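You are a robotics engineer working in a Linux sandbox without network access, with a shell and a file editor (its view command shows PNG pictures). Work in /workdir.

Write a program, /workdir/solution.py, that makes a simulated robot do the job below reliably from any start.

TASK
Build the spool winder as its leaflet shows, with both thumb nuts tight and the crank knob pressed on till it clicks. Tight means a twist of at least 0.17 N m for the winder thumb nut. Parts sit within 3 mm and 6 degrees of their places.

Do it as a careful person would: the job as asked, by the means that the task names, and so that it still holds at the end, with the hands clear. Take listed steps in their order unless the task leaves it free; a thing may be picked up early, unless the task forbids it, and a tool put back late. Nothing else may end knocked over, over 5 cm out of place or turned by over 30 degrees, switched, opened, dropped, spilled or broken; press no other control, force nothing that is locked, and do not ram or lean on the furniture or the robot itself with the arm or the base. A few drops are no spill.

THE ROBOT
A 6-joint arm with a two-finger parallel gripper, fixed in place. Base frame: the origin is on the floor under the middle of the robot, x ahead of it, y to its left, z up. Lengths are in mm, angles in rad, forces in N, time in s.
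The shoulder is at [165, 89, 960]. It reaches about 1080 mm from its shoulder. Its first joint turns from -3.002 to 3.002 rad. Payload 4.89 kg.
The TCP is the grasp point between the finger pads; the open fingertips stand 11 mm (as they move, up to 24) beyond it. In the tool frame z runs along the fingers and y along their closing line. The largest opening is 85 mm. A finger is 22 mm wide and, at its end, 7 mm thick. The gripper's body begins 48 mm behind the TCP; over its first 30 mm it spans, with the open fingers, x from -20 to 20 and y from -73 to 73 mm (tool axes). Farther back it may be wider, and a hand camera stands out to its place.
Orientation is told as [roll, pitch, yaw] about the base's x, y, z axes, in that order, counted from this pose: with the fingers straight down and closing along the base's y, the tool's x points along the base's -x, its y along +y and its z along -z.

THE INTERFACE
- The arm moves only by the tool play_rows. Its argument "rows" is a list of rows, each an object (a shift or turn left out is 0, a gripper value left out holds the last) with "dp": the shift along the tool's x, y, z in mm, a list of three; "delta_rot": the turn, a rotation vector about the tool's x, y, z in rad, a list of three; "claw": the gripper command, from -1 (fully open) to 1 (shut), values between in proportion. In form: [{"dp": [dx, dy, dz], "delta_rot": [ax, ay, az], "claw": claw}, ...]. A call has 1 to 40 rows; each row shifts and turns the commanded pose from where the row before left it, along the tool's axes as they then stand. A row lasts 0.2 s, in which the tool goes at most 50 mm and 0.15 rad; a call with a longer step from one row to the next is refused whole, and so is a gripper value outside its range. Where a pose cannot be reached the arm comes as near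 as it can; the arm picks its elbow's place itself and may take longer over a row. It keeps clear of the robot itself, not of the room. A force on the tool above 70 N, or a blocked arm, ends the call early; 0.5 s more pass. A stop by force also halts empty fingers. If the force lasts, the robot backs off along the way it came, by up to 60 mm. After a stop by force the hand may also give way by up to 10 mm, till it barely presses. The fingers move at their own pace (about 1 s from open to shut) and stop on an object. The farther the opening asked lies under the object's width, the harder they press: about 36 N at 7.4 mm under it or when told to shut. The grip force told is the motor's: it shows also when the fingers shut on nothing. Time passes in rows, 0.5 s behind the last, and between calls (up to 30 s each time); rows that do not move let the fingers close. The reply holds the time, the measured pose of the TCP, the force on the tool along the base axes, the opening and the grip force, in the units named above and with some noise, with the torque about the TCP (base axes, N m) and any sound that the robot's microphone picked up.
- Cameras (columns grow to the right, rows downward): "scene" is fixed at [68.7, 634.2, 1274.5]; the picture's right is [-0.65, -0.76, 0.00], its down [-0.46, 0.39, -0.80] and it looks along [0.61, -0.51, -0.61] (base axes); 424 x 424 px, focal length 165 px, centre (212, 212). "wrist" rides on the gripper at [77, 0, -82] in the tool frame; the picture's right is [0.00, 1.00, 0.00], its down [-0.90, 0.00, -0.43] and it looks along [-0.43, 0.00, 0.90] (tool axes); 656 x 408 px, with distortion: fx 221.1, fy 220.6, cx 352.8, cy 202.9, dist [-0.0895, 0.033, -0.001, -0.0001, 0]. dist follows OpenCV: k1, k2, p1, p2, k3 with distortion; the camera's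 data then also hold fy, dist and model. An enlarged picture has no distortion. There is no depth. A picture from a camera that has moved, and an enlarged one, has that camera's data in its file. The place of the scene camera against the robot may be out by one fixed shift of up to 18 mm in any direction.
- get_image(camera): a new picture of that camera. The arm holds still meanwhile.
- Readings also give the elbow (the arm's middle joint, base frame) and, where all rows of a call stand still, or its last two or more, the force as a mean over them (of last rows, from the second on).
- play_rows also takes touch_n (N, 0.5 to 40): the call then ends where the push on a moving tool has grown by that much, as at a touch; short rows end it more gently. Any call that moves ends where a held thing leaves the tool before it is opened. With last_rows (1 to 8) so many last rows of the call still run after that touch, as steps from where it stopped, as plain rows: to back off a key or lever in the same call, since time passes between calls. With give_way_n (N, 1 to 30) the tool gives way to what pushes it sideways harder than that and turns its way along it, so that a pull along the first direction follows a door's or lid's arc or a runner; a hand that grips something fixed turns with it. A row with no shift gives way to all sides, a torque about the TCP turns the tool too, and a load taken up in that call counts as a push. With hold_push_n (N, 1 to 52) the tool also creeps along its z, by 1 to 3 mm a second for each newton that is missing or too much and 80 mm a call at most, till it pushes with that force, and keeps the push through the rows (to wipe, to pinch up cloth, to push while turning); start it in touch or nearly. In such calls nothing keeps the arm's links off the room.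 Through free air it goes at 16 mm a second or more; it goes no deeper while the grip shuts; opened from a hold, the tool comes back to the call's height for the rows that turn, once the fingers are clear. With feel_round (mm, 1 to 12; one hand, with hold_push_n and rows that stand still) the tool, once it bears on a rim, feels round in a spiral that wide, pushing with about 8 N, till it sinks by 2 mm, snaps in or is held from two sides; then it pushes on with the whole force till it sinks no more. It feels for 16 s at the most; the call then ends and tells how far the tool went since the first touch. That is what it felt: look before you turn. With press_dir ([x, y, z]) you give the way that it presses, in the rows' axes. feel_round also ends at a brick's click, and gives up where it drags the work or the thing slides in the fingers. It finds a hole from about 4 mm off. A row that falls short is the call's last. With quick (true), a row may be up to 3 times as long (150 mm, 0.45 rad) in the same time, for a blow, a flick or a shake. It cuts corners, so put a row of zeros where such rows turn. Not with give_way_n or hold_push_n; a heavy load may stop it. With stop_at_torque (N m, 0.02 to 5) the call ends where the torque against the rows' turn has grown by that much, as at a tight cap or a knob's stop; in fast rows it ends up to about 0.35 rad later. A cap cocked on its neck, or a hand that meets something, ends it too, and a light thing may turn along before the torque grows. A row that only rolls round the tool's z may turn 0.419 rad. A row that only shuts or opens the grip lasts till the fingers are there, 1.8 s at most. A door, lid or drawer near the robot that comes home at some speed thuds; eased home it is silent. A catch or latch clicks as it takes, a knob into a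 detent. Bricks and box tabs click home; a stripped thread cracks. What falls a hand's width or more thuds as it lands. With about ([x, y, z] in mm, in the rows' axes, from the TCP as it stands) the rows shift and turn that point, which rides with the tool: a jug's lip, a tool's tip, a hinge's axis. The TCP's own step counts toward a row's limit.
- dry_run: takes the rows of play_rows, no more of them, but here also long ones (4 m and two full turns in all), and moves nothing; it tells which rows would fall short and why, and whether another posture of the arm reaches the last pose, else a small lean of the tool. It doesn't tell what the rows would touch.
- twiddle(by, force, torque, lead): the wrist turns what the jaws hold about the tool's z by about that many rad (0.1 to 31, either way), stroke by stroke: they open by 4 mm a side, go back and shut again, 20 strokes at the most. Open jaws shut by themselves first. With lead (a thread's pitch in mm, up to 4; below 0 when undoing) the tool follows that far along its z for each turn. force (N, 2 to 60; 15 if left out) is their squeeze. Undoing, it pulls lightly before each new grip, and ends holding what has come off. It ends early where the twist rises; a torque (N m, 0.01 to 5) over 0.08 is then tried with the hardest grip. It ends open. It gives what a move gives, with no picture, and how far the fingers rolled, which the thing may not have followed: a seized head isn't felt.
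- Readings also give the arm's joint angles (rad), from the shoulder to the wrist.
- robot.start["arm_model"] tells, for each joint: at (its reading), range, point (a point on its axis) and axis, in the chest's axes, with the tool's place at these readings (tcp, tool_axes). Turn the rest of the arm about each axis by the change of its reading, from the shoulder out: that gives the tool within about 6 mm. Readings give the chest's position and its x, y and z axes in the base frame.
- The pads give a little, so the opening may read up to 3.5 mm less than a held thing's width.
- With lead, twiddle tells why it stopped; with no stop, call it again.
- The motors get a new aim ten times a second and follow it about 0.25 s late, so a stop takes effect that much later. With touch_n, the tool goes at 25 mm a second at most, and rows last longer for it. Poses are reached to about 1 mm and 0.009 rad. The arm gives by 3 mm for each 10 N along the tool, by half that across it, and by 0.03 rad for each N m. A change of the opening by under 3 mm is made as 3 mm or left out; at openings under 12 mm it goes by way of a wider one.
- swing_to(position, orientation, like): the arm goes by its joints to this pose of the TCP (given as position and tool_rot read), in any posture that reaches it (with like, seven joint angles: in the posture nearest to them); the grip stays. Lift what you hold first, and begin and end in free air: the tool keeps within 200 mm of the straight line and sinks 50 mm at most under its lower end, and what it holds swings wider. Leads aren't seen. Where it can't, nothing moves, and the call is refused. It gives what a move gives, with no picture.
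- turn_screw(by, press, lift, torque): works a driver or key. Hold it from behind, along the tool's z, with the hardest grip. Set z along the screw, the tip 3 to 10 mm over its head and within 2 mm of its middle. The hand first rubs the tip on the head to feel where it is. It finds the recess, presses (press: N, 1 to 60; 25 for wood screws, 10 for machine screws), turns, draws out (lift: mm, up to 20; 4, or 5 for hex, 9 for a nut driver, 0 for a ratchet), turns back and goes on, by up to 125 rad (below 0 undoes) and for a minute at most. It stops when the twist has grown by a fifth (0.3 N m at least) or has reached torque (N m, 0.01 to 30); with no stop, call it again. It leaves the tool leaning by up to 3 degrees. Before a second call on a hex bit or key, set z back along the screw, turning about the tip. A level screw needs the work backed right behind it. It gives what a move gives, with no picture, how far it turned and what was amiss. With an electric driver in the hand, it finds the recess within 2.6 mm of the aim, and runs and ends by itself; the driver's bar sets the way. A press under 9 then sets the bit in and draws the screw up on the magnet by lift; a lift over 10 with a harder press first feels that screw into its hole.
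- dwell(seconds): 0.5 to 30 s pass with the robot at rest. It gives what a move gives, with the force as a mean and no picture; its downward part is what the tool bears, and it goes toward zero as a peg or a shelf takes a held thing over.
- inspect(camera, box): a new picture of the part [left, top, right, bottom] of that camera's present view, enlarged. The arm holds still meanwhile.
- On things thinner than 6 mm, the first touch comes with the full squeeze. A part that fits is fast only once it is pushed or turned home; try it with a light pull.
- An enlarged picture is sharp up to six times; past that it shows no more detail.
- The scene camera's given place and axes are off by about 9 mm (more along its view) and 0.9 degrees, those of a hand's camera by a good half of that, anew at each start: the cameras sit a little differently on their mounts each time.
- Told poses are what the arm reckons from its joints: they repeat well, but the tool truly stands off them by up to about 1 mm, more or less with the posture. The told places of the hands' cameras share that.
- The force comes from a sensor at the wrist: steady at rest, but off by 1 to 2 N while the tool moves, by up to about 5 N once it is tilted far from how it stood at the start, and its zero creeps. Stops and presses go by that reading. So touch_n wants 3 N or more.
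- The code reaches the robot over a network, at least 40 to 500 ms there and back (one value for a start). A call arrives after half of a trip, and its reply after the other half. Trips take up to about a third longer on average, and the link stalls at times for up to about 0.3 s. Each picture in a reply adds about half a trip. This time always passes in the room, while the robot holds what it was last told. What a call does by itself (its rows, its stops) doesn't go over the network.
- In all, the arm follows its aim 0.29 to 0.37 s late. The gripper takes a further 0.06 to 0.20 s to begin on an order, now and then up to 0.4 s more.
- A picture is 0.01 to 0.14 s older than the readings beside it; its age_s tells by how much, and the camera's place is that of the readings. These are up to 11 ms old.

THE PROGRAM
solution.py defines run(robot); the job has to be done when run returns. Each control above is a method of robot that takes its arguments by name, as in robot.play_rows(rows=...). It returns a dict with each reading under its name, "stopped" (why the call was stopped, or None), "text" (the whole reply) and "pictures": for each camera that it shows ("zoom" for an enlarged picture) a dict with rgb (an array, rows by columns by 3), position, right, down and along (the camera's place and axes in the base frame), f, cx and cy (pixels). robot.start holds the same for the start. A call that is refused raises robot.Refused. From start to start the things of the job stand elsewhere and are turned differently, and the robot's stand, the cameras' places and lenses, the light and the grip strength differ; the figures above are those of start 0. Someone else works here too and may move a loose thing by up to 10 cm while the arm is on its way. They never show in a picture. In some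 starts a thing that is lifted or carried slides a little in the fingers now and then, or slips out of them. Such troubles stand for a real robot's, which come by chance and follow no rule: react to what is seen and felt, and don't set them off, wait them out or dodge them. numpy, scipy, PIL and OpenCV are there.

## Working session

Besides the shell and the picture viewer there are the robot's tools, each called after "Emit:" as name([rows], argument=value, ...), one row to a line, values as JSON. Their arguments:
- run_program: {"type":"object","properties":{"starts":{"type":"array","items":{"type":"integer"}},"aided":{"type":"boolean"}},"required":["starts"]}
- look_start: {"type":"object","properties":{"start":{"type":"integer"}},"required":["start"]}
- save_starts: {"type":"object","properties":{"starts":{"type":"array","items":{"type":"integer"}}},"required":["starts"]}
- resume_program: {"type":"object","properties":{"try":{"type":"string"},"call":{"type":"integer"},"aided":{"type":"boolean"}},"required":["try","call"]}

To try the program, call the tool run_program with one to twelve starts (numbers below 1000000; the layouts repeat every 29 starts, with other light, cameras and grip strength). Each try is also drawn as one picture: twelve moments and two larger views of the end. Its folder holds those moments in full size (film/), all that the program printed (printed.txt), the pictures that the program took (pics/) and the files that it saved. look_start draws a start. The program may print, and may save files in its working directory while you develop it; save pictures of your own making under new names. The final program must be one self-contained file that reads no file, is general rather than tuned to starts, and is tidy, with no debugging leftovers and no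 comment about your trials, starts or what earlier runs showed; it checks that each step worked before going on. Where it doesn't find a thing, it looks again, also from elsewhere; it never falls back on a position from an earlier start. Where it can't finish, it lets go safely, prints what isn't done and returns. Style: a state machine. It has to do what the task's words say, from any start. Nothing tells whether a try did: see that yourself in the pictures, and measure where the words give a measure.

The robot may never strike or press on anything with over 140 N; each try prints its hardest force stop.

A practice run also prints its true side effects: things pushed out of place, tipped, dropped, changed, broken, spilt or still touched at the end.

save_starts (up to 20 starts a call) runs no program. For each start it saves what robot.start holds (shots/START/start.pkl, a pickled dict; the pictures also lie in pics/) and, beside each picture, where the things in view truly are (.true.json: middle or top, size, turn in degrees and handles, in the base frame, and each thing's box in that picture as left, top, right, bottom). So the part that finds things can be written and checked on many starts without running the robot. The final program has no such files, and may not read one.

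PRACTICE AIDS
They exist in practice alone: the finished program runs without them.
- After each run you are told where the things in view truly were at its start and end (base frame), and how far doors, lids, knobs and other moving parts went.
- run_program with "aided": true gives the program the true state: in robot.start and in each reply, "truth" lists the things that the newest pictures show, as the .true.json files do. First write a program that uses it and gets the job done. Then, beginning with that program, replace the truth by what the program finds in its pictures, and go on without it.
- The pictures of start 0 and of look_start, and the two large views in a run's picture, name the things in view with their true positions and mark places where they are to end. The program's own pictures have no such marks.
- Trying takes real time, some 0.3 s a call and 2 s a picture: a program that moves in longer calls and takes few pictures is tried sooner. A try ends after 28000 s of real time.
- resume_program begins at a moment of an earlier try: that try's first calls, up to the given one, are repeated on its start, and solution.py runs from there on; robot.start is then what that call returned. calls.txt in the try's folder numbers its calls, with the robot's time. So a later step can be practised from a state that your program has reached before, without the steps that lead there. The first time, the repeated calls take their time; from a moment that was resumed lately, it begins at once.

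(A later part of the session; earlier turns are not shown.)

```bash
cd /workdir && ls dev runs && wc -l dev/*.py && cat dev/mk.sh && cat dev/p1_core.py
```

```text
dev:
ba0.py
col.py
devlib.py
e1.py
e2.py
e3.py
g1.py
g2.py
g3.py
lib0.py
mk.sh
mont.py
ov.py
p1_core.py
p2_vision.py
p3_kit.py
p4_parts.py
p5_world.py
p6_find.py
t_kit.py
t_survey.py

runs:
002_start1
003_start0
004_start0
005_start0
006_start0
007_start0
008_start9
009_start3
009_start4
009_start5
010_start0
011_start0
012_start0
012_start1
012_start14
012_start18
012_start5
012_start7
013_start11
013_start13
013_start15
013_start2
013_start3
013_start4
013_start6
013_start9
   44 dev/ba0.py
   16 dev/col.py
   66 dev/devlib.py
   17 dev/e1.py
   26 dev/e2.py
   34 dev/e3.py
   14 dev/g1.py
   38 dev/g2.py
   35 dev/g3.py
   60 dev/lib0.py
   20 dev/mont.py
   27 dev/ov.py
  352 dev/p1_core.py
  373 dev/p2_vision.py
  130 dev/p3_kit.py
   95 dev/p4_parts.py
  175 dev/p5_world.py
  169 dev/p6_find.py
   15 dev/t_kit.py
   22 dev/t_survey.py
 1728 total
#!/bin/bash
# usage: mk.sh experiment.py
cd /workdir; cat dev/p[0-9]_*.py dev/devlib.py $1 > solution.py; python3 -m py_compile solution.py && echo built
"""Builds the spool winder as its leaflet shows.

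Lengths are in mm and angles in rad. A pose is a position and a rotation matrix in the base
frame. The kit frame has its origin on the base plate's top, midway between the two studs,
with x along the row of axles, y away from the robot and z up.
"""
from copy import copy
from dataclasses import dataclass
from enum import Enum, auto
from functools import lru_cache

import cv2
import numpy as np
from scipy import ndimage
from scipy.optimize import least_squares
from scipy.spatial.transform import Rotation

# ----------------------------------------------------------------------------- geometry

UP = np.array([0.0, 0.0, 1.0])
TOOL_DOWN = np.diag([-1.0, 1.0, -1.0])


def vec(*values):
    return np.array(values, float)


def norm(v):
    return float(np.linalg.norm(v))


def unit(v):
    return v / max(norm(v), 1e-12)


def wrap(angle, period=2 * np.pi):
    return (angle + period / 2) % period - period / 2


def turn(rotvec):
    return cv2.Rodrigues(np.array(rotvec, float))[0]


def rotvec_of(matrix):
    return Rotation.from_matrix(matrix).as_rotvec()


def heading(angle):
    return vec(np.cos(angle), np.sin(angle), 0.0)


def bearing(v):
    return float(np.arctan2(v[1], v[0]))


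def angle_between(a, b):
    return float(np.arctan2(norm(np.cross(a, b)), np.dot(a, b)))


def swing_between(a, b):
    """The shortest rotation vector that takes direction a to direction b."""
    normal = np.cross(a, b)
    if norm(normal) < 1e-9:
        normal = np.cross(a, vec(0.6, 0.8, 0.0))
    return unit(normal) * angle_between(a, b)


def frame_along(axis):
    """A rotation whose z is the given direction."""
    return turn(swing_between(UP, axis))


def tool_rotation(yaw, lean=0.0):
    """Fingers down, the camera looking towards yaw; lean swings the tips that way."""
    return turn(UP * yaw) @ turn([0.0, -lean, 0.0]) @ TOOL_DOWN


@dataclass
class Pose:
    p: np.ndarray
    R: np.ndarray

    def __matmul__(self, other):
        return Pose(self.p + self.R @ other.p, self.R @ other.R)

    def inverse(self):
        return Pose(-self.R.T @ self.p, self.R.T)

    def apply(self, points):
        return np.asarray(points, float) @ self.R.T + self.p

    def shifted(self, by):
        return Pose(self.p + by, self.R)

    def turned(self, rotvec, about):
        R = turn(rotvec)
        return Pose(about + R @ (self.p - about), R @ self.R)

    @property
    def axis(self):
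        return self.R[:, 2]


class Setback(Exception):
    """A step did not work; the message says what was seen or felt."""


# ----------------------------------------------------------------------------- the arm

MAX_OPENING = 85.0
CAMERA_IN_TOOL = Pose(vec(77.0, 0.0, -82.0),
                      np.array([[0.0, -0.9028, -0.43], [1.0, 0.0, 0.0], [0.0, -0.43, 0.9028]]))
CAMERA_LEAN = 0.4445


def fingertip(opening):
    """How far the fingertips stand beyond the TCP at this opening."""
    return float(np.sqrt(57.5 ** 2 - (opening / 2 - 5.7) ** 2) - 33.0)


class Kinematics:
    """Reach and wrist limits of the arm, from the model that the robot gives."""

    def __init__(self, start):
        model = start["arm_model"]
        point, side = np.array(model["point"]), np.array(model["axis"][1])

        def in_plane(v):
            return norm(v - side * (v @ side))

        self.origin = np.array(start["chest position"]) + point[0]
        self.upper = in_plane(point[3] - point[1])
        self.fore = in_plane(point[4] - point[3])
        self.fore_offset = (point[4] - point[0]) @ side
        self.offset = (point[5] - point[0]) @ side
        self.link = abs((point[6] - point[5]) @ np.array(model["axis"][5]))
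        self.hand = abs((np.array(model["tcp"]) - point[5]) @ np.array(model["axis"][6]))
        self.roll_limit = model["range"][6][1]

    def azimuth(self, point):
        return bearing(point - self.origin)

    def solve(self, pose):
        """The spare reach, the wrist's roll and balls that enclose the wrist and forearm."""
        wrist = pose.p - self.hand * pose.axis - self.origin
        radius = max(norm(wrist[:2]), self.offset + 1.0)
        out = heading(bearing(wrist) - np.arcsin(self.offset / radius))
        side = np.cross(UP, out)
        link = unit(np.cross(pose.axis, side))
        front = -pose.R[:, 0]
        roll = np.arctan2(np.cross(link, front) @ pose.axis, front @ link)
        knuckle = wrist - self.link * link
        end = knuckle - side * (self.offset - self.fore_offset)
        span = np.hypot(end @ out, end[2])
        spare = min(self.upper + self.fore - 12.0 - span, span - 170.0)
        if abs(pose.axis @ side) > 0.85 or end @ out < 120.0:
            spare = min(spare, -1.0)
        cosine = (self.upper ** 2 + span ** 2 - self.fore ** 2) / (2 * self.upper * span)
        rise = np.arctan2(end[2], end @ out) + np.arccos(np.clip(cosine, -1.0, 1.0))
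        elbow = self.upper * (out * np.cos(rise) + UP * np.sin(rise)) + side * self.fore_offset
        balls = [wrist, wrist + 55 * link, knuckle, knuckle - 55 * link, (knuckle + end) / 2,
                 end - side * 30] + [end + (elbow - end) * k for k in (0.0, 0.2, 0.4, 0.6)]
        return spare, float(roll), np.array(balls) + self.origin

    def allows(self, pose, roll_margin=0.15):
        spare, roll, _ = self.solve(pose)
        return spare > 0 and abs(roll) < self.roll_limit - roll_margin


class Arm:
    """Moves the tool in the base frame and keeps track of the commanded pose."""

    def __init__(self, robot):
        self.robot = robot
        self.kin = Kinematics(robot.start)
        self.reply = robot.start
        self.aim = self.pose

    @property
    def pose(self):
        angles = Rotation.from_euler("xyz", self.reply["tool_rot"])
        return Pose(np.array(self.reply["position"], float), angles.as_matrix() @ TOOL_DOWN)

    @property
    def opening(self):
        return float(self.reply["opening"])

    @property
    def force(self):
        return np.array(self.reply.get("mean force", self.reply["force"]), float)

    @property
    def lag(self):
        return norm(self.aim.p - self.pose.p)

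    def heard(self, word):
        return word in self.reply["text"]

    def line(self, start, goal, step, turn_step=0.12):
        """Poses along a straight line, without the start."""
        rotvec = rotvec_of(goal.R @ start.R.T)
        count = int(max(1, np.ceil(norm(goal.p - start.p) / step), np.ceil(norm(rotvec) / turn_step)))
        return [Pose(start.p + (goal.p - start.p) * k / count, turn(rotvec * k / count) @ start.R)
                for k in range(1, count + 1)]

    def arc(self, start, goal, step=40.0):
        """Poses round the first joint, turning the wrist the way that its limits allow."""
        def coordinates(pose):
            swing = swing_between(-UP, pose.axis)
            azimuth = self.kin.azimuth(pose.p)
            roll = self.kin.solve(pose)[1]
            yaw = bearing(-(turn(-swing) @ pose.R)[:, 0])
            yaw = azimuth - roll + wrap(yaw - azimuth + roll)
            swing = turn(-UP * azimuth) @ swing
            return vec(azimuth, norm((pose.p - self.kin.origin)[:2]), pose.p[2], yaw, *swing[:2])

        def pose_at(c):
            swing = turn(UP * c[0]) @ vec(c[4], c[5], 0.0)
            place = self.kin.origin * vec(1, 1, 0) + heading(c[0]) * c[1] + UP * c[2]
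            return Pose(place, turn(swing) @ tool_rotation(c[3]))

        first, last = coordinates(start), coordinates(goal)
        count = 1
        while True:
            poses = [pose_at(first + (last - first) * k / count) for k in range(count + 1)]
            longest = max(max(norm(b.p - a.p) / step, norm(rotvec_of(b.R @ a.R.T)) / 0.13)
                          for a, b in zip(poses, poses[1:]))
            if longest <= 1.0:
                return poses[1:-1] + [goal]
            count = max(count + 1, int(count * longest))

    def follow(self, poses, opening=None, rest=0, **options):
        """Plays the poses as rows. Returns why the arm stopped early, or None."""
        poses = list(poses)
        poses += [poses[-1] if poses else self.aim] * rest
        for first in range(0, len(poses), 40):
            chunk = [self.aim] + poses[first:first + 40]
            rows = [{"dp": (a.R.T @ (b.p - a.p)).tolist(), "delta_rot": rotvec_of(a.R.T @ b.R).tolist()}
                    for a, b in zip(chunk, chunk[1:])]
            if opening is not None:
                rows[0]["claw"] = float(np.clip(1 - 2 * opening / MAX_OPENING, -1, 1))
            self.reply = self.robot.play_rows(rows=rows, **options)
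            self.aim = chunk[-1]
            if self.reply["stopped"]:
                self.aim = self.pose
                return self.reply["stopped"]
        return None

    def move(self, goal, step=40.0, **options):
        return self.follow(self.line(self.aim, goal, step), **options)

    def set_opening(self, opening):
        self.follow([self.aim], opening=opening)


# ----------------------------------------------------------------------------- pictures

class Picture:
    """An undistorted picture with its camera's pose (x right, y down, z along the view)."""

    def __init__(self, data, mount_error, gains, opening):
        self.rgb = np.asarray(data["rgb"], np.float32) * np.asarray(gains, np.float32)
        self.smooth = cv2.GaussianBlur(self.rgb, (0, 0), 0.9)
        self.f, self.centre = float(data["f"]), vec(data["cx"], data["cy"])
        axes = np.column_stack([data["right"], data["down"], data["along"]])
        self.told = Pose(np.array(data["position"], float), Rotation.from_matrix(axes).as_matrix())
        self.camera = self.told @ mount_error
        self.size = np.array(self.rgb.shape[1::-1])
        self.tool = self.told @ CAMERA_IN_TOOL.inverse()
        self.blockers = [(finger_shape(opening), self.tool)]

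    def project(self, points):
        q = (np.asarray(points, float) - self.camera.p) @ self.camera.R
        return self.centre + self.f * q[..., :2] / np.maximum(q[..., 2:], 1.0) - 0.5

    def rays(self, pixels):
        xy = (np.asarray(pixels, float) + 0.5 - self.centre) / self.f
        return np.concatenate([xy, np.ones_like(xy[..., :1])], -1) @ self.camera.R.T

    def on_level(self, pixels, z):
        rays = self.rays(pixels)
        return self.camera.p + rays * (z - self.camera.p[2]) / np.minimum(rays[..., 2:], -1e-6)

    def scale_at(self, point):
        """Pixels per mm at this point."""
        return self.f / max((point - self.camera.p) @ self.camera.axis, 1.0)

    def contains(self, pixels, margin=2):
        return np.all((pixels > margin) & (pixels < self.size - 1 - margin), axis=-1)

    def around(self, point, radius):
        """The part of the picture that shows the ball of this radius."""
        middle, half = self.project(point), 1.15 * radius * self.scale_at(point)
        low = np.clip(middle - half, 0, self.size - 8).astype(int)
        high = np.clip(middle + half, low + 8, self.size).astype(int)
        part = copy(self)
        part.smooth, part.centre, part.size = self.smooth[low[1]:high[1], low[0]:high[0]], self.centre - low, high - low
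        return part

    def covered(self, solids, margin=0.0):
        """The mask of the pixels that these convex solids, given by their corners, cover."""
        mask = np.zeros(self.size[::-1], np.uint8)
        for corners in solids:
            if ((corners - self.camera.p) @ self.camera.axis).min() > 10.0:
                outline = cv2.convexHull(np.rint(self.project(corners)).astype(np.int32))
                cv2.fillConvexPoly(mask, outline, 1)
                cv2.polylines(mask, [outline], True, 1, 1 + int(2 * margin * self.scale_at(corners.mean(0))))
        return mask > 0


class Eye:
    """The wrist camera."""

    def __init__(self, robot, arm):
        self.robot, self.arm = robot, arm
        self.lens = robot.start["pictures"]["wrist"]
        self.size = np.array(self.lens["rgb"].shape[1::-1])
        self.mount_error = Pose(np.zeros(3), np.eye(3))
        self.gains = np.ones(3)

    def raw_pixels(self, points, tool):
        camera = tool @ CAMERA_IN_TOOL @ self.mount_error
        q = (np.asarray(points, float) - camera.p) @ camera.R
        xy = np.clip(q[:, :2] / np.maximum(q[:, 2:], 1.0), -1.8, 1.8)
        r2 = (xy ** 2).sum(1, keepdims=True)
        k1, k2 = self.lens["dist"][:2]
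        return vec(self.lens["cx"], self.lens["cy"]) + self.lens["f"] * xy * (1 + k1 * r2 + k2 * r2 ** 2)

    def take(self, box):
        reply = self.robot.inspect(camera="wrist", box=[float(b) for b in box])
        return Picture(reply["pictures"]["zoom"], self.mount_error, self.gains, self.arm.opening)

    def frame(self, points):
        """An enlarged picture that holds these points."""
        pixels = np.clip(self.raw_pixels(points, self.arm.pose), 0, self.size)
        middle = (pixels.min(0) + pixels.max(0)) / 2
        half = np.maximum((pixels.max(0) - pixels.min(0)) / 2, self.size / 12)
        middle = np.clip(middle, half, self.size - half)
        return self.take(np.r_[middle - half, middle + half])

    def close_up(self, point, radius):
        """An enlarged picture of the ball of this radius."""
        across = frame_along(unit(point - self.arm.pose.apply(CAMERA_IN_TOOL.p)))
        ring = [across @ heading(a) for a in np.arange(12) * np.pi / 6]
        return self.frame(point + radius * np.array(ring))

    @staticmethod
    def viewpoint(point, yaw, slant, distance, lean):
        """The tool pose whose camera sees the point from this slant off the vertical."""
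        R = tool_rotation(yaw, lean)
        sight = heading(yaw) * np.sin(slant) - UP * np.cos(slant)
        return Pose(point - sight * distance - R @ CAMERA_IN_TOOL.p, R)
```

```bash
cd /workdir && cat dev/p2_vision.py dev/p3_kit.py
```

```text
# ----------------------------------------------------------------------------- shape models

OUTLINE, CREASE, HOLE = 0, 1, 2
DIRECTIONS = 16


class Shape:
    """Convex solids with their edges, in the thing's own frame (z up, foot at the origin)."""

    def __init__(self, colour=None, spacing=1.6):
        self.colour, self.spacing = colour, spacing
        self.solids, self.cones, self.corners = [], [], []
        self.samples = np.zeros((0, 10))

    def add_edges(self, points, tangents, outward, kind):
        block = np.column_stack([points, tangents, outward, np.full(len(points), kind)])
        self.samples = np.vstack([self.samples, block])

    def ring(self, centre, radius, rise, kind):
        count = int(np.clip(2 * np.pi * radius / self.spacing, 20, 64))
        radial = np.array([heading(a) for a in np.arange(count) * 2 * np.pi / count])
        self.add_edges(centre + radius * radial, np.cross(UP, radial), radial + UP * rise, kind)

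    def line(self, a, b, outward, kind=CREASE):
        count = int(np.clip(norm(b - a) / self.spacing, 2, 40))
        along = (np.arange(count)[:, None] + 0.5) / count
        self.add_edges(a + (b - a) * along, np.tile(unit(b - a), (count, 1)), np.tile(outward, (count, 1)), kind)

    def solid(self, bottom, top):
        """The convex solid between two level polygons, listed anticlockwise."""
        normals = np.cross(np.roll(bottom, -1, 0) - bottom, top - bottom)
        normals /= np.linalg.norm(normals, axis=1, keepdims=True)
        offsets = np.r_[(normals * bottom).sum(1) - 0.2, top[0, 2] - 0.1, -bottom[0, 2] - 0.1]
        corners = np.vstack([bottom, top])
        radius = np.linalg.norm(corners - corners.mean(0), axis=1).max()
        self.solids.append((np.vstack([normals, UP, -UP]), offsets, corners.mean(0), radius))
        self.corners.append(corners)
        return normals

    def turned(self, profile, at=(0.0, 0.0), rims=None):
        """A body of revolution; the profile lists (radius, height) from the bottom up."""
        middle = vec(*at, 0.0)
        radial = np.array([heading(a) for a in np.arange(20) * np.pi / 10])
        for (r0, z0), (r1, z1) in zip(profile, profile[1:]):
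            if z1 > z0:
                self.solid(middle + r0 * radial + UP * z0, middle + r1 * radial + UP * z1)
                self.cones.append((middle, r0, z0, r1, z1))
        for k in range(len(profile)) if rims is None else rims:
            radius, z = profile[k]
            below = k > 0 and profile[k - 1][1] < z
            above = k + 1 < len(profile) and profile[k + 1][1] > z
            self.ring(middle + UP * z, radius, float(below) - float(above), CREASE)
        return self

    def block(self, x, y, z, taper=0.0, edges=True):
        """A box between the given limits whose top is narrower by taper on each side."""
        signs = np.array([[-1, -1], [1, -1], [1, 1], [-1, 1]])
        middle, half = vec(sum(x), sum(y)) / 2, vec(x[1] - x[0], y[1] - y[0]) / 2
        bottom = np.column_stack([middle + signs * half, np.full(4, z[0])])
        top = np.column_stack([middle + signs * (half - taper), np.full(4, z[1])])
        normals = self.solid(bottom, top)
        for k in range(4 if edges else 0):
            self.line(top[k], top[(k + 1) % 4], normals[k] + UP)
            self.line(bottom[k], bottom[(k + 1) % 4], normals[k] - UP)
            self.line(bottom[k], top[k], normals[k] + normals[k - 1])
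        return self

    def bore(self, radius, *heights, at=(0.0, 0.0)):
        for z in heights:
            self.ring(vec(*at, z), radius, 0.0, HOLE)
        return self

    @property
    def vertices(self):
        return np.vstack(self.corners)

    def crossings(self, eye, points):
        """Whether the sight lines to the points meet the shape before them, and at all."""
        rays = points - eye
        length = np.linalg.norm(rays, axis=1)
        before, anywhere = np.zeros(len(points), bool), np.zeros(len(points), bool)
        if not len(points):
            return before, anywhere
        sight = unit(rays.mean(0))
        spread = np.arccos(np.clip((rays @ sight / length).min(), -1.0, 1.0))
        for normals, offsets, middle, radius in self.solids:
            distance = max(norm(middle - eye), radius)
            if distance > radius and np.arccos(min(sight @ (middle - eye) / distance, 1.0)) > spread + np.arcsin(radius / distance):
                continue
            slope = rays @ normals.T
            slope[np.abs(slope) < 1e-9] = 1e-9
            at = (offsets - normals @ eye) / slope
            enter = np.where(slope < 0, at, 0.0).max(1)
            meets = enter < np.where(slope > 0, at, np.inf).min(1)
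            anywhere |= meets
            before |= meets & ((1 - enter) * length > 0.05)
        return before, anywhere

    def reaches(self, points, margin):
        """Whether any of the points lies in the shape or within the margin of it."""
        return any(((points @ normals.T - offsets).max(1) < margin).any() for normals, offsets, _, _ in self.solids)

    def edges_from(self, eye):
        """The visible edge samples: points, tangents, outward directions and kinds."""
        blocks = [self.samples]
        for middle, r0, z0, r1, z1 in self.cones:
            offset = eye - middle
            slope = (r1 - r0) / (z1 - z0)
            cosine = (r0 + slope * (offset[2] - z0)) / max(norm(offset[:2]), 1e-6)
            count = min(int((z1 - z0) / self.spacing), 24)
            if abs(cosine) < 0.98 and count:
                along = (np.arange(count)[:, None] + 0.5) / count
                for side in (-1, 1):
                    radial = heading(bearing(offset) + side * np.arccos(cosine))
                    a, b = middle + r0 * radial + UP * z0, middle + r1 * radial + UP * z1
                    rest = np.tile(np.r_[unit(b - a), radial, CREASE], (count, 1))
                    blocks.append(np.column_stack([a + (b - a) * along, rest]))
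        rows = np.vstack(blocks)
        hidden, backed = self.crossings(eye, rows[:, :3])
        rows[(rows[:, 9] == CREASE) & ~backed, 9] = OUTLINE
        rows = rows[~hidden]
        return rows[:, :3], rows[:, 3:6], rows[:, 6:9], rows[:, 9]


def finger_shape(opening, margin=0.8):
    """The two fingers, with the links behind them, in the tool frame."""
    shape, tip = Shape(), fingertip(opening)
    for inner, outer, half_width, z in ((0.0, 8.0, 11.0, (tip - 38.0, tip)), (6.0, 16.0, 9.0, (tip - 38.0, tip - 4.0)),
                                        (0.5, 34.0, 19.0, (-70.0, tip - 37.0))):
        for side in (-1, 1):
            y = sorted((side * (opening / 2 + inner - margin), side * (opening / 2 + outer + margin)))
            shape.block((-half_width - margin, half_width + margin), y, (z[0], z[1] + margin), edges=False)
    return shape


# ----------------------------------------------------------------------------- colours

HUES = {"orange": (19, 9, 0.66), "yellow": (48, 10, 0.68), "green": (138, 22, 0.38), "teal": (176, 16, 0.38),
        "blue": (216, 18, 0.45), "purple": (260, 20, 0.35), "pink": (336, 9, 0.42), "red": (353, 9, 0.55),
        "rust": (23, 12, 0.55)}


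def ramp(value, low, high):
    return np.clip((value - low) / (high - low), 0.0, 1.0)


def likeness(rgb, colour):
    """How much white-balanced pixels look like the colour, from 0 to 1."""
    if not rgb.size:
        return np.zeros(rgb.shape[:-1])
    hsv = cv2.cvtColor(np.ascontiguousarray(rgb, np.float32).reshape(-1, 1, 3), cv2.COLOR_RGB2HSV)
    hue, saturation, value = hsv.reshape(-1, 3).T
    if colour in HUES:
        middle, width, least = HUES[colour]
        result = (ramp(np.abs(wrap(hue - middle, 360.0)), width * 1.3, width * 0.7)
                  * ramp(saturation, least - 0.08, least + 0.08) * ramp(value, 15.0, 35.0))
    elif colour == "black":
        result = ramp(value, 85.0, 50.0) * ramp(saturation * value, 26.0, 14.0)
    elif colour == "white":
        result = ramp(value, 55.0, 90.0) * ramp(saturation, 0.38, 0.24)
    else:
        result = np.zeros_like(hue)
    return result.reshape(rgb.shape[:-1])


# ----------------------------------------------------------------------------- fitting shapes to edges

def sample(image, pixels):
    flat = np.asarray(pixels, np.float32).reshape(-1, pixels.shape[-2], 2)
    values = cv2.remap(image, flat[..., 0], flat[..., 1], cv2.INTER_LINEAR, borderMode=cv2.BORDER_REPLICATE)
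    return values.reshape(pixels.shape[:-1] + image.shape[2:])


def outline_gate(inside, outside, colour):
    """How well the colours on the two sides of an edge suit the outline of a thing of this colour."""
    if colour is None:
        return 1.0
    if colour == "white":
        return 0.15 + 0.85 * inside
    return 0.15 + 0.35 * inside + 0.5 * np.clip(inside - outside, 0, 1)


def edge_strength(profiles, kinds, colour, step):
    """Evidence for an edge of each kind along colour profiles that run from inside to outside."""
    slope = ndimage.gaussian_filter1d(profiles, 0.8, axis=1, order=1, mode="nearest") / step
    size = np.sqrt((slope ** 2).mean(-1))
    gate = np.full(size.shape, 0.6)
    gate[kinds == HOLE] = slope[kinds == HOLE].mean(-1) > 0
    outline = kinds == OUTLINE
    like = np.pad(likeness(profiles[outline], colour), ((0, 0), (3, 3)), mode="edge")
    gate[outline] = outline_gate(like[:, :-6], like[:, 6:], colour)
    return size, gate * size / (size + 1.5)


class Edges:
    """The edge samples of a shape that one picture can show."""

    def __init__(self, shape, pose, picture, blockers=(), limit=None):
        self.picture, self.colour = picture, shape.colour
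        points, tangents, outward, kinds = shape.edges_from(pose.inverse().apply(picture.camera.p))
        world = pose.apply(points)
        pixels = picture.project(world)
        keep = picture.contains(pixels)
        for other, where in list(blockers) + picture.blockers:
            back = where.inverse()
            keep &= ~other.crossings(back.apply(picture.camera.p), back.apply(world))[0]
        self.share = keep.mean() if len(keep) else 0.0
        along = picture.project(world + 0.1 * tangents @ pose.R.T) - pixels
        length = np.linalg.norm(along, axis=1)
        keep &= length > 0.025 * picture.scale_at(pose.p)
        normals = along[:, ::-1] * vec(1, -1) / np.maximum(length, 1e-9)[:, None]
        out = picture.project(world + 0.1 * outward @ pose.R.T) - pixels
        normals *= np.where((normals * out).sum(1) < 0, -1.0, 1.0)[:, None]
        chosen = np.flatnonzero(keep)
        if limit and len(chosen) > limit:
            chosen = chosen[np.linspace(0, len(chosen) - 1, limit).astype(int)]
        self.points, self.pixels = points[chosen], pixels[chosen]
        self.normals, self.kinds = normals[chosen], kinds[chosen]
        self.scale = picture.scale_at(pose.p)
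        self.bins = np.rint(np.arctan2(*self.normals.T[::-1]) * DIRECTIONS / (2 * np.pi)).astype(int) % DIRECTIONS
        self.sides = (self.bins + 2) % DIRECTIONS // 4
        self.possible = np.bincount(self.sides, np.where(self.kinds == CREASE, 0.6, 1.0), 4)

    def match(self, reach):
        """Finds the best edge within reach (mm) across each sample; sets offsets and weights."""
        self.offsets = self.weights = np.zeros(len(self.points))
        if not len(self.points):
            return self
        reach = max(reach * self.scale, 1.5)
        step = max(1.0, reach / 20)
        steps = step * np.arange(-int(reach / step) - 5, int(reach / step) + 6)
        line = self.pixels[:, None] + self.normals[:, None] * steps[:, None]
        aside = self.normals[:, None, ::-1] * vec(1.5, -1.5)
        profiles = sum(sample(self.picture.smooth, line + k * aside) for k in (-1, 0, 1)) / 3
        size, strength = edge_strength(profiles, self.kinds, self.colour, step)
        peak = (size[:, 1:-1] >= size[:, :-2]) & (size[:, 1:-1] > size[:, 2:]) & (np.abs(steps[1:-1]) <= reach + 0.5)
        best = (strength[:, 1:-1] * peak * np.exp(-(steps[1:-1] / reach) ** 2)).argmax(1)
        row = np.arange(len(best))
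        left, middle, right = size[row, best], size[row, best + 1], size[row, best + 2]
        fine = np.clip(0.5 * (left - right) / np.minimum(left - 2 * middle + right, -1e-9), -0.5, 0.5)
        self.offsets = steps[best + 1] + step * fine
        self.weights = strength[row, best + 1] * peak[row, best]
        return self

    def misses(self, pose):
        """How far (mm) the samples at this pose lie from the matched edges."""
        pixels = self.picture.project(pose.apply(self.points))
        return (((pixels - self.pixels) * self.normals).sum(1) - self.offsets) / self.scale


def solve_robustly(misses, weights, spreads, softness, start):
    """Gauss-Newton steps on parameters with a zero-mean prior; outliers lose their weight."""
    x = start.copy()
    free = np.flatnonzero(spreads > 0)
    error = misses(x)
    nudges = np.minimum(spreads[free] * 1e-2, 1e-3)
    slopes = np.column_stack([(misses(x + np.eye(len(x))[k] * h) - error) / h for k, h in zip(free, nudges)])
    change = np.zeros(len(free))
    for _ in range(5):
        w = weights / (1 + ((error + slopes @ change) / softness) ** 2) / (4 * softness ** 2)
        prior = 1 / spreads[free] ** 2
        change = -np.linalg.solve(slopes.T @ (slopes * w[:, None]) + np.diag(prior),
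                                  slopes.T @ (w * error) + prior * x[free])
    x[free] += change
    return x


@dataclass
class Fit:
    pose: Pose
    quality: float
    share: float


def agreement(found, possible):
    """The share of the evidence that was found; a side of the outline that lacks it counts heavily."""
    shares = found / np.maximum(possible, 1e-6)[:, None]
    return (possible @ np.sqrt(shares)) ** 2 / max(possible.sum(), 1e-6)


def judge(shape, pose, pictures, blockers=()):
    """The share of the shape's edges that the pictures confirm at this pose."""
    views = [Edges(shape, pose, picture, blockers).match(0.5) for picture in pictures]
    total = 0.0
    for view in views:
        found = np.bincount(view.sides, view.weights / (1 + (view.offsets / max(0.3 * view.scale, 1.0)) ** 2), 4)
        total += agreement(found[:, None], view.possible)[0]
    return Fit(pose, total / (sum(view.possible.sum() for view in views) + 5.0), float(np.mean([v.share for v in views])))


def refine(shape, pose, pictures, spreads, axes=np.eye(3), pivot=None, reaches=(2.0, 1.2, 0.7, 0.5), blockers=()):
    """Fits the pose to the pictures' edges. spreads are the prior's shifts and turns along axes."""
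    pivot = pose.p if pivot is None else pose.apply(pivot)

    def moved(x):
        return pose.turned(axes @ x[3:], pivot).shifted(axes @ x[:3])

    x = np.zeros(6)
    for reach in reaches:
        views = [Edges(shape, moved(x), picture, blockers).match(reach) for picture in pictures]
        weights = np.concatenate([v.weights for v in views])
        if weights.sum() < 3:
            break
        x = solve_robustly(lambda y: np.concatenate([v.misses(moved(y)) for v in views]),
                           weights, np.array(spreads, float), 0.3 * reach, x)
    return judge(shape, moved(x), pictures, blockers)


class EdgeMaps:
    """Coarse maps of edge evidence by kind and direction, for searching a picture quickly."""

    RESOLUTION = 2.0

    def __init__(self, picture, colour, point):
        self.picture = picture
        self.zoom = min(1.0, self.RESOLUTION / picture.scale_at(point))
        small = cv2.resize(picture.smooth, None, fx=self.zoom, fy=self.zoom, interpolation=cv2.INTER_AREA)
        dx, dy = (cv2.Sobel(small, cv2.CV_32F, *order, scale=1 / 8) for order in ((1, 0), (0, 1)))
        whole = np.sqrt((dx ** 2 + dy ** 2).mean(-1))
        like = likeness(small, colour).astype(np.float32)
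        self.maps = np.zeros((3, DIRECTIONS) + whole.shape, np.float32)
        for k in range(DIRECTIONS):
            c, s = heading(2 * np.pi * k / DIRECTIONS)[:2]
            slope = c * dx + s * dy
            size = np.sqrt((slope ** 2).mean(-1))
            strength = size / (size + 3.0) * (size / (whole + 1e-6)) ** 4
            inside, outside = (cv2.warpAffine(like, np.array([[1, 0, side * c], [0, 1, side * s]]), like.shape[::-1],
                                              borderMode=cv2.BORDER_REPLICATE) for side in (1.5, -1.5))
            gate = outline_gate(inside, outside, colour)
            for kind, evidence in ((OUTLINE, gate * strength), (CREASE, 0.6 * strength),
                                   (HOLE, strength * (slope.mean(-1) > 0))):
                self.maps[kind, k] = cv2.GaussianBlur(cv2.dilate(evidence.astype(np.float32), np.ones((3, 3))), (0, 0), 1.0)

    def scores(self, edges, pose, shifts):
        """Summed evidence for the edges with the pose shifted by each of the shifts."""
        centre = pose.apply(edges.points.mean(0))
        moves = np.rint((self.picture.project(centre + shifts) - self.picture.project(centre)) * self.zoom).astype(int)
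        low, size = moves.min(0), np.ptp(moves, axis=0) + 1
        total = np.zeros((4, *size[::-1]), np.float32)
        corners = np.rint((edges.pixels + 0.5) * self.zoom - 0.5).astype(int) + low
        for (x, y), kind, k, side in zip(corners, edges.kinds.astype(int), edges.bins, edges.sides):
            patch = self.maps[kind, k, max(y, 0):max(y + size[1], 0), max(x, 0):max(x + size[0], 0)]
            total[side, max(-y, 0):max(-y, 0) + patch.shape[0], max(-x, 0):max(-x, 0) + patch.shape[1]] += patch
        return agreement(total[:, moves[:, 1] - low[1], moves[:, 0] - low[0]], edges.possible)


def edge_maps(pictures, colour, point, radius):
    return [EdgeMaps(picture.around(point, radius), colour, point) for picture in pictures]


def search(shape, poses, shifts, maps, blockers=()):
    """Each pose at its best shift with its score, the one that agrees most with the maps first."""
    ranked = []
    for pose in poses:
        total, possible = np.zeros(len(shifts)), 20.0
        for edge_map in maps:
            edges = Edges(shape, pose, edge_map.picture, blockers, limit=110)
            if len(edges.points):
                total += edge_map.scores(edges, pose, shifts)
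                possible += edges.possible.sum()
        best = total.argmax()
        ranked.append((total[best] / possible, pose.shifted(shifts[best])))
    return sorted(ranked, key=lambda item: -item[0])


def grid(*axes):
    return np.stack(np.meshgrid(*axes, indexing="ij"), -1).reshape(-1, len(axes)).astype(float)


def span(reach, step=1.0):
    return step * np.arange(-int(reach / step), int(reach / step) + 1)


# ----------------------------------------------------------------------------- the kit

AXLE_HOLES = [vec(x, 0.0, 0.0) for x in (-75.95, -18.65, 38.65, 80.95)]
POST_HOLE = vec(-5.95, 58.0, 0.0)
STUDS = [vec(-135.95, 0.0, 0.0), vec(135.95, 0.0, 0.0)]
PLATE_HOLES = np.array(AXLE_HOLES + [POST_HOLE])
BRIDGE_LENGTH = 300.0
BOARD, TABLE = -16.0, -25.0
BOARD_X, BOARD_Y = (-398.0, 402.0), (-200.2, 139.8)
PLATE_X, PLATE_Y = (-150.0, 152.0), (-46.0, 72.0)
RACK_LIMITS = (190.2, 390.2), (90.5, 117.0), (BOARD, BOARD + 14.0)
RACK_PLACES = [vec(206.2 + 42.0 * k, 104.0, BOARD) for k in range(5)]


def fixtures_shape():
    """The kit's board with its plate, rack, studs, rests and pins."""
    shape = Shape().block(BOARD_X, BOARD_Y, (TABLE, BOARD)).block(PLATE_X, PLATE_Y, (BOARD, 0))
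    shape.block(*RACK_LIMITS)
    for stud in STUDS:
        shape.turned([(2.9, 0), (2.9, 58)], at=stud[:2])
    for x in (-98.5, 100.5):
        shape.block((x - 5, x + 5), (-154, -95), (BOARD, BOARD + 10))
    for place in grid(206.2 + 55.0 * np.arange(4), (-22.3, 37.6)):
        shape.turned([(2, BOARD), (2, BOARD + 6)], at=place)
    return shape.turned([(4.6, BOARD), (4.6, BOARD + 6)], at=(335.3, -116.0))


FIXTURES = fixtures_shape()
RACK = Shape().block(*RACK_LIMITS)
SURROUNDINGS = Shape().block((-800, 800), (350, 500), (TABLE, 270)).block((650, 800), (-450, 500), (TABLE, 270))


def plate_shape():
    shape = Shape()
    for hole in AXLE_HOLES:
        shape.bore(4.05, 0.0, at=hole[:2])
    return shape.bore(5.05, 0.0, at=POST_HOLE[:2])


def blobs(mask, least=1):
    """The pixel coordinates of each connected region."""
    labels, _ = ndimage.label(mask)
    found = []
    for k, box in enumerate(ndimage.find_objects(labels)):
        rows, columns = np.nonzero(labels[box] == k + 1)
        if len(rows) >= least:
            found.append(np.column_stack([columns + box[1].start, rows + box[0].start]).astype(float))
    return found


def spot_bridge(picture, viewer):
    """The pose of a level teal bar of the bridge's proportions, y pointing away from the viewer."""
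    best = None
    for pixels in blobs(likeness(picture.smooth, "teal") > 0.5, 150):
        if picture.rays(pixels)[:, 2].max() > -0.2 or not picture.contains(pixels).all():
            continue
        flat = picture.on_level(pixels, picture.camera.p[2] - 400.0)
        middle, sides, angle = cv2.minAreaRect(flat[:, :2].astype(np.float32))
        misfit = abs(np.log(max(sides) / max(min(sides), 1.0) / 7.3))
        scale = (BRIDGE_LENGTH + 2.0) / max(sides)
        if misfit < 0.3 and 0.4 < scale < 2.0 and (best is None or misfit < best[0]):
            place = picture.camera.p + (vec(*middle, flat[0, 2]) - picture.camera.p) * scale
            yaw = np.radians(angle) + (np.pi / 2 if sides[1] > sides[0] else 0.0)
            if heading(yaw + np.pi / 2) @ (place - viewer) < 0:
                yaw += np.pi
            best = misfit, Pose(place, turn(UP * yaw))


def spot_plate(picture, level):
    """The kit frame from the pattern of the plate's five holes, which lie near this level."""
    grey = np.log(picture.smooth.mean(2) + 10.0)
    size = 2.6 * picture.f / (picture.camera.p[2] - level)
    dark = cv2.GaussianBlur(grey, (0, 0), 2 * size) - cv2.GaussianBlur(grey, (0, 0), 0.7 * size)
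    rows, columns = np.nonzero((dark == ndimage.maximum_filter(dark, int(4 * size))) & (dark > 0.06))
    order = np.argsort(-dark[rows, columns])[:80]
    spots = picture.on_level(np.column_stack([columns, rows])[order], level) @ vec(1, 0, 0).astype(complex)
    spots += 1j * picture.on_level(np.column_stack([columns, rows])[order], level)[:, 1]
    model = PLATE_HOLES[:, 0] + 1j * PLATE_HOLES[:, 1]
    best = None
    for first in spots:
        for last in spots:
            factor = (last - first) / (model[3] - model[0])
            if 0.85 < abs(factor) < 1.15:
                misfit = np.abs((first + factor * (model - model[0]))[:, None] - spots).min(1).max()
                if misfit < 2.5 and (best is None or misfit < best[0]):
                    origin = first - factor * model[0]
                    place = picture.camera.p + (vec(origin.real, origin.imag, level) - picture.camera.p) / abs(factor)
                    best = misfit, Pose(place, turn(UP * np.angle(factor)))


def plate_holes_in(picture, kit):
    """Where the picture shows the plate's holes, or None."""
    shape = plate_shape()
    _, guess = search(shape, [kit], grid(span(16, 0.5), span(16, 0.5), [0]), [EdgeMaps(picture, None, kit.p)])[0]
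    fit = refine(shape, guess, [picture], (3, 3, 8, 0.015, 0.015, 0.02), reaches=(3.0, 2.5, 1.5, 0.8, 0.5))
    return picture.project(fit.pose.apply(PLATE_HOLES)) if fit.quality > 0.4 and fit.share > 0.7 else None


def adjust(sightings, kit, level=None):
    """The camera's mounting error and the kit frame that explain all sightings of the plate."""
    def unpack(x):
        place = kit.p + x[6:9] if level is None else vec(*(kit.p + x[6:9])[:2], level)
        return Pose(x[:3], turn(x[3:6])), Pose(place, turn(UP * x[9]) @ kit.R)

    def misses(x):
        mount, frame = unpack(x)
        parts = [x[:3] / 200, x[3:6], x[8:9] / 1000]
        for picture, pixels in sightings:
            picture.camera = picture.told @ mount
            parts.append((picture.project(frame.apply(PLATE_HOLES)) - pixels).ravel() / picture.scale_at(frame.p))
        return np.concatenate(parts)

    result = least_squares(misses, np.zeros(10), x_scale=[1, 1, 1, .005, .005, .005, 1, 1, 1, .005],
                           loss="soft_l1", f_scale=0.3)
    return (*unpack(result.x), float(np.sqrt(np.mean(result.fun ** 2))))


def white_balance(picture, kit):
    """Channel gains that make the plate neutral and the board of a standard brightness."""
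    def median(x, y, z):
        return np.median(sample(picture.smooth, picture.project(kit.apply(grid(x, y, [z])))[None])[0], axis=0)

    plate = median(span(110, 5), 20 + span(12, 4), 0.0)
    wood = median(span(140, 5), -75 + span(12, 4), -16.0)
    gains = plate.mean() / plate * vec(0.965, 0.995, 1.04)
    return gains * 175.0 / (wood * gains).max()
```

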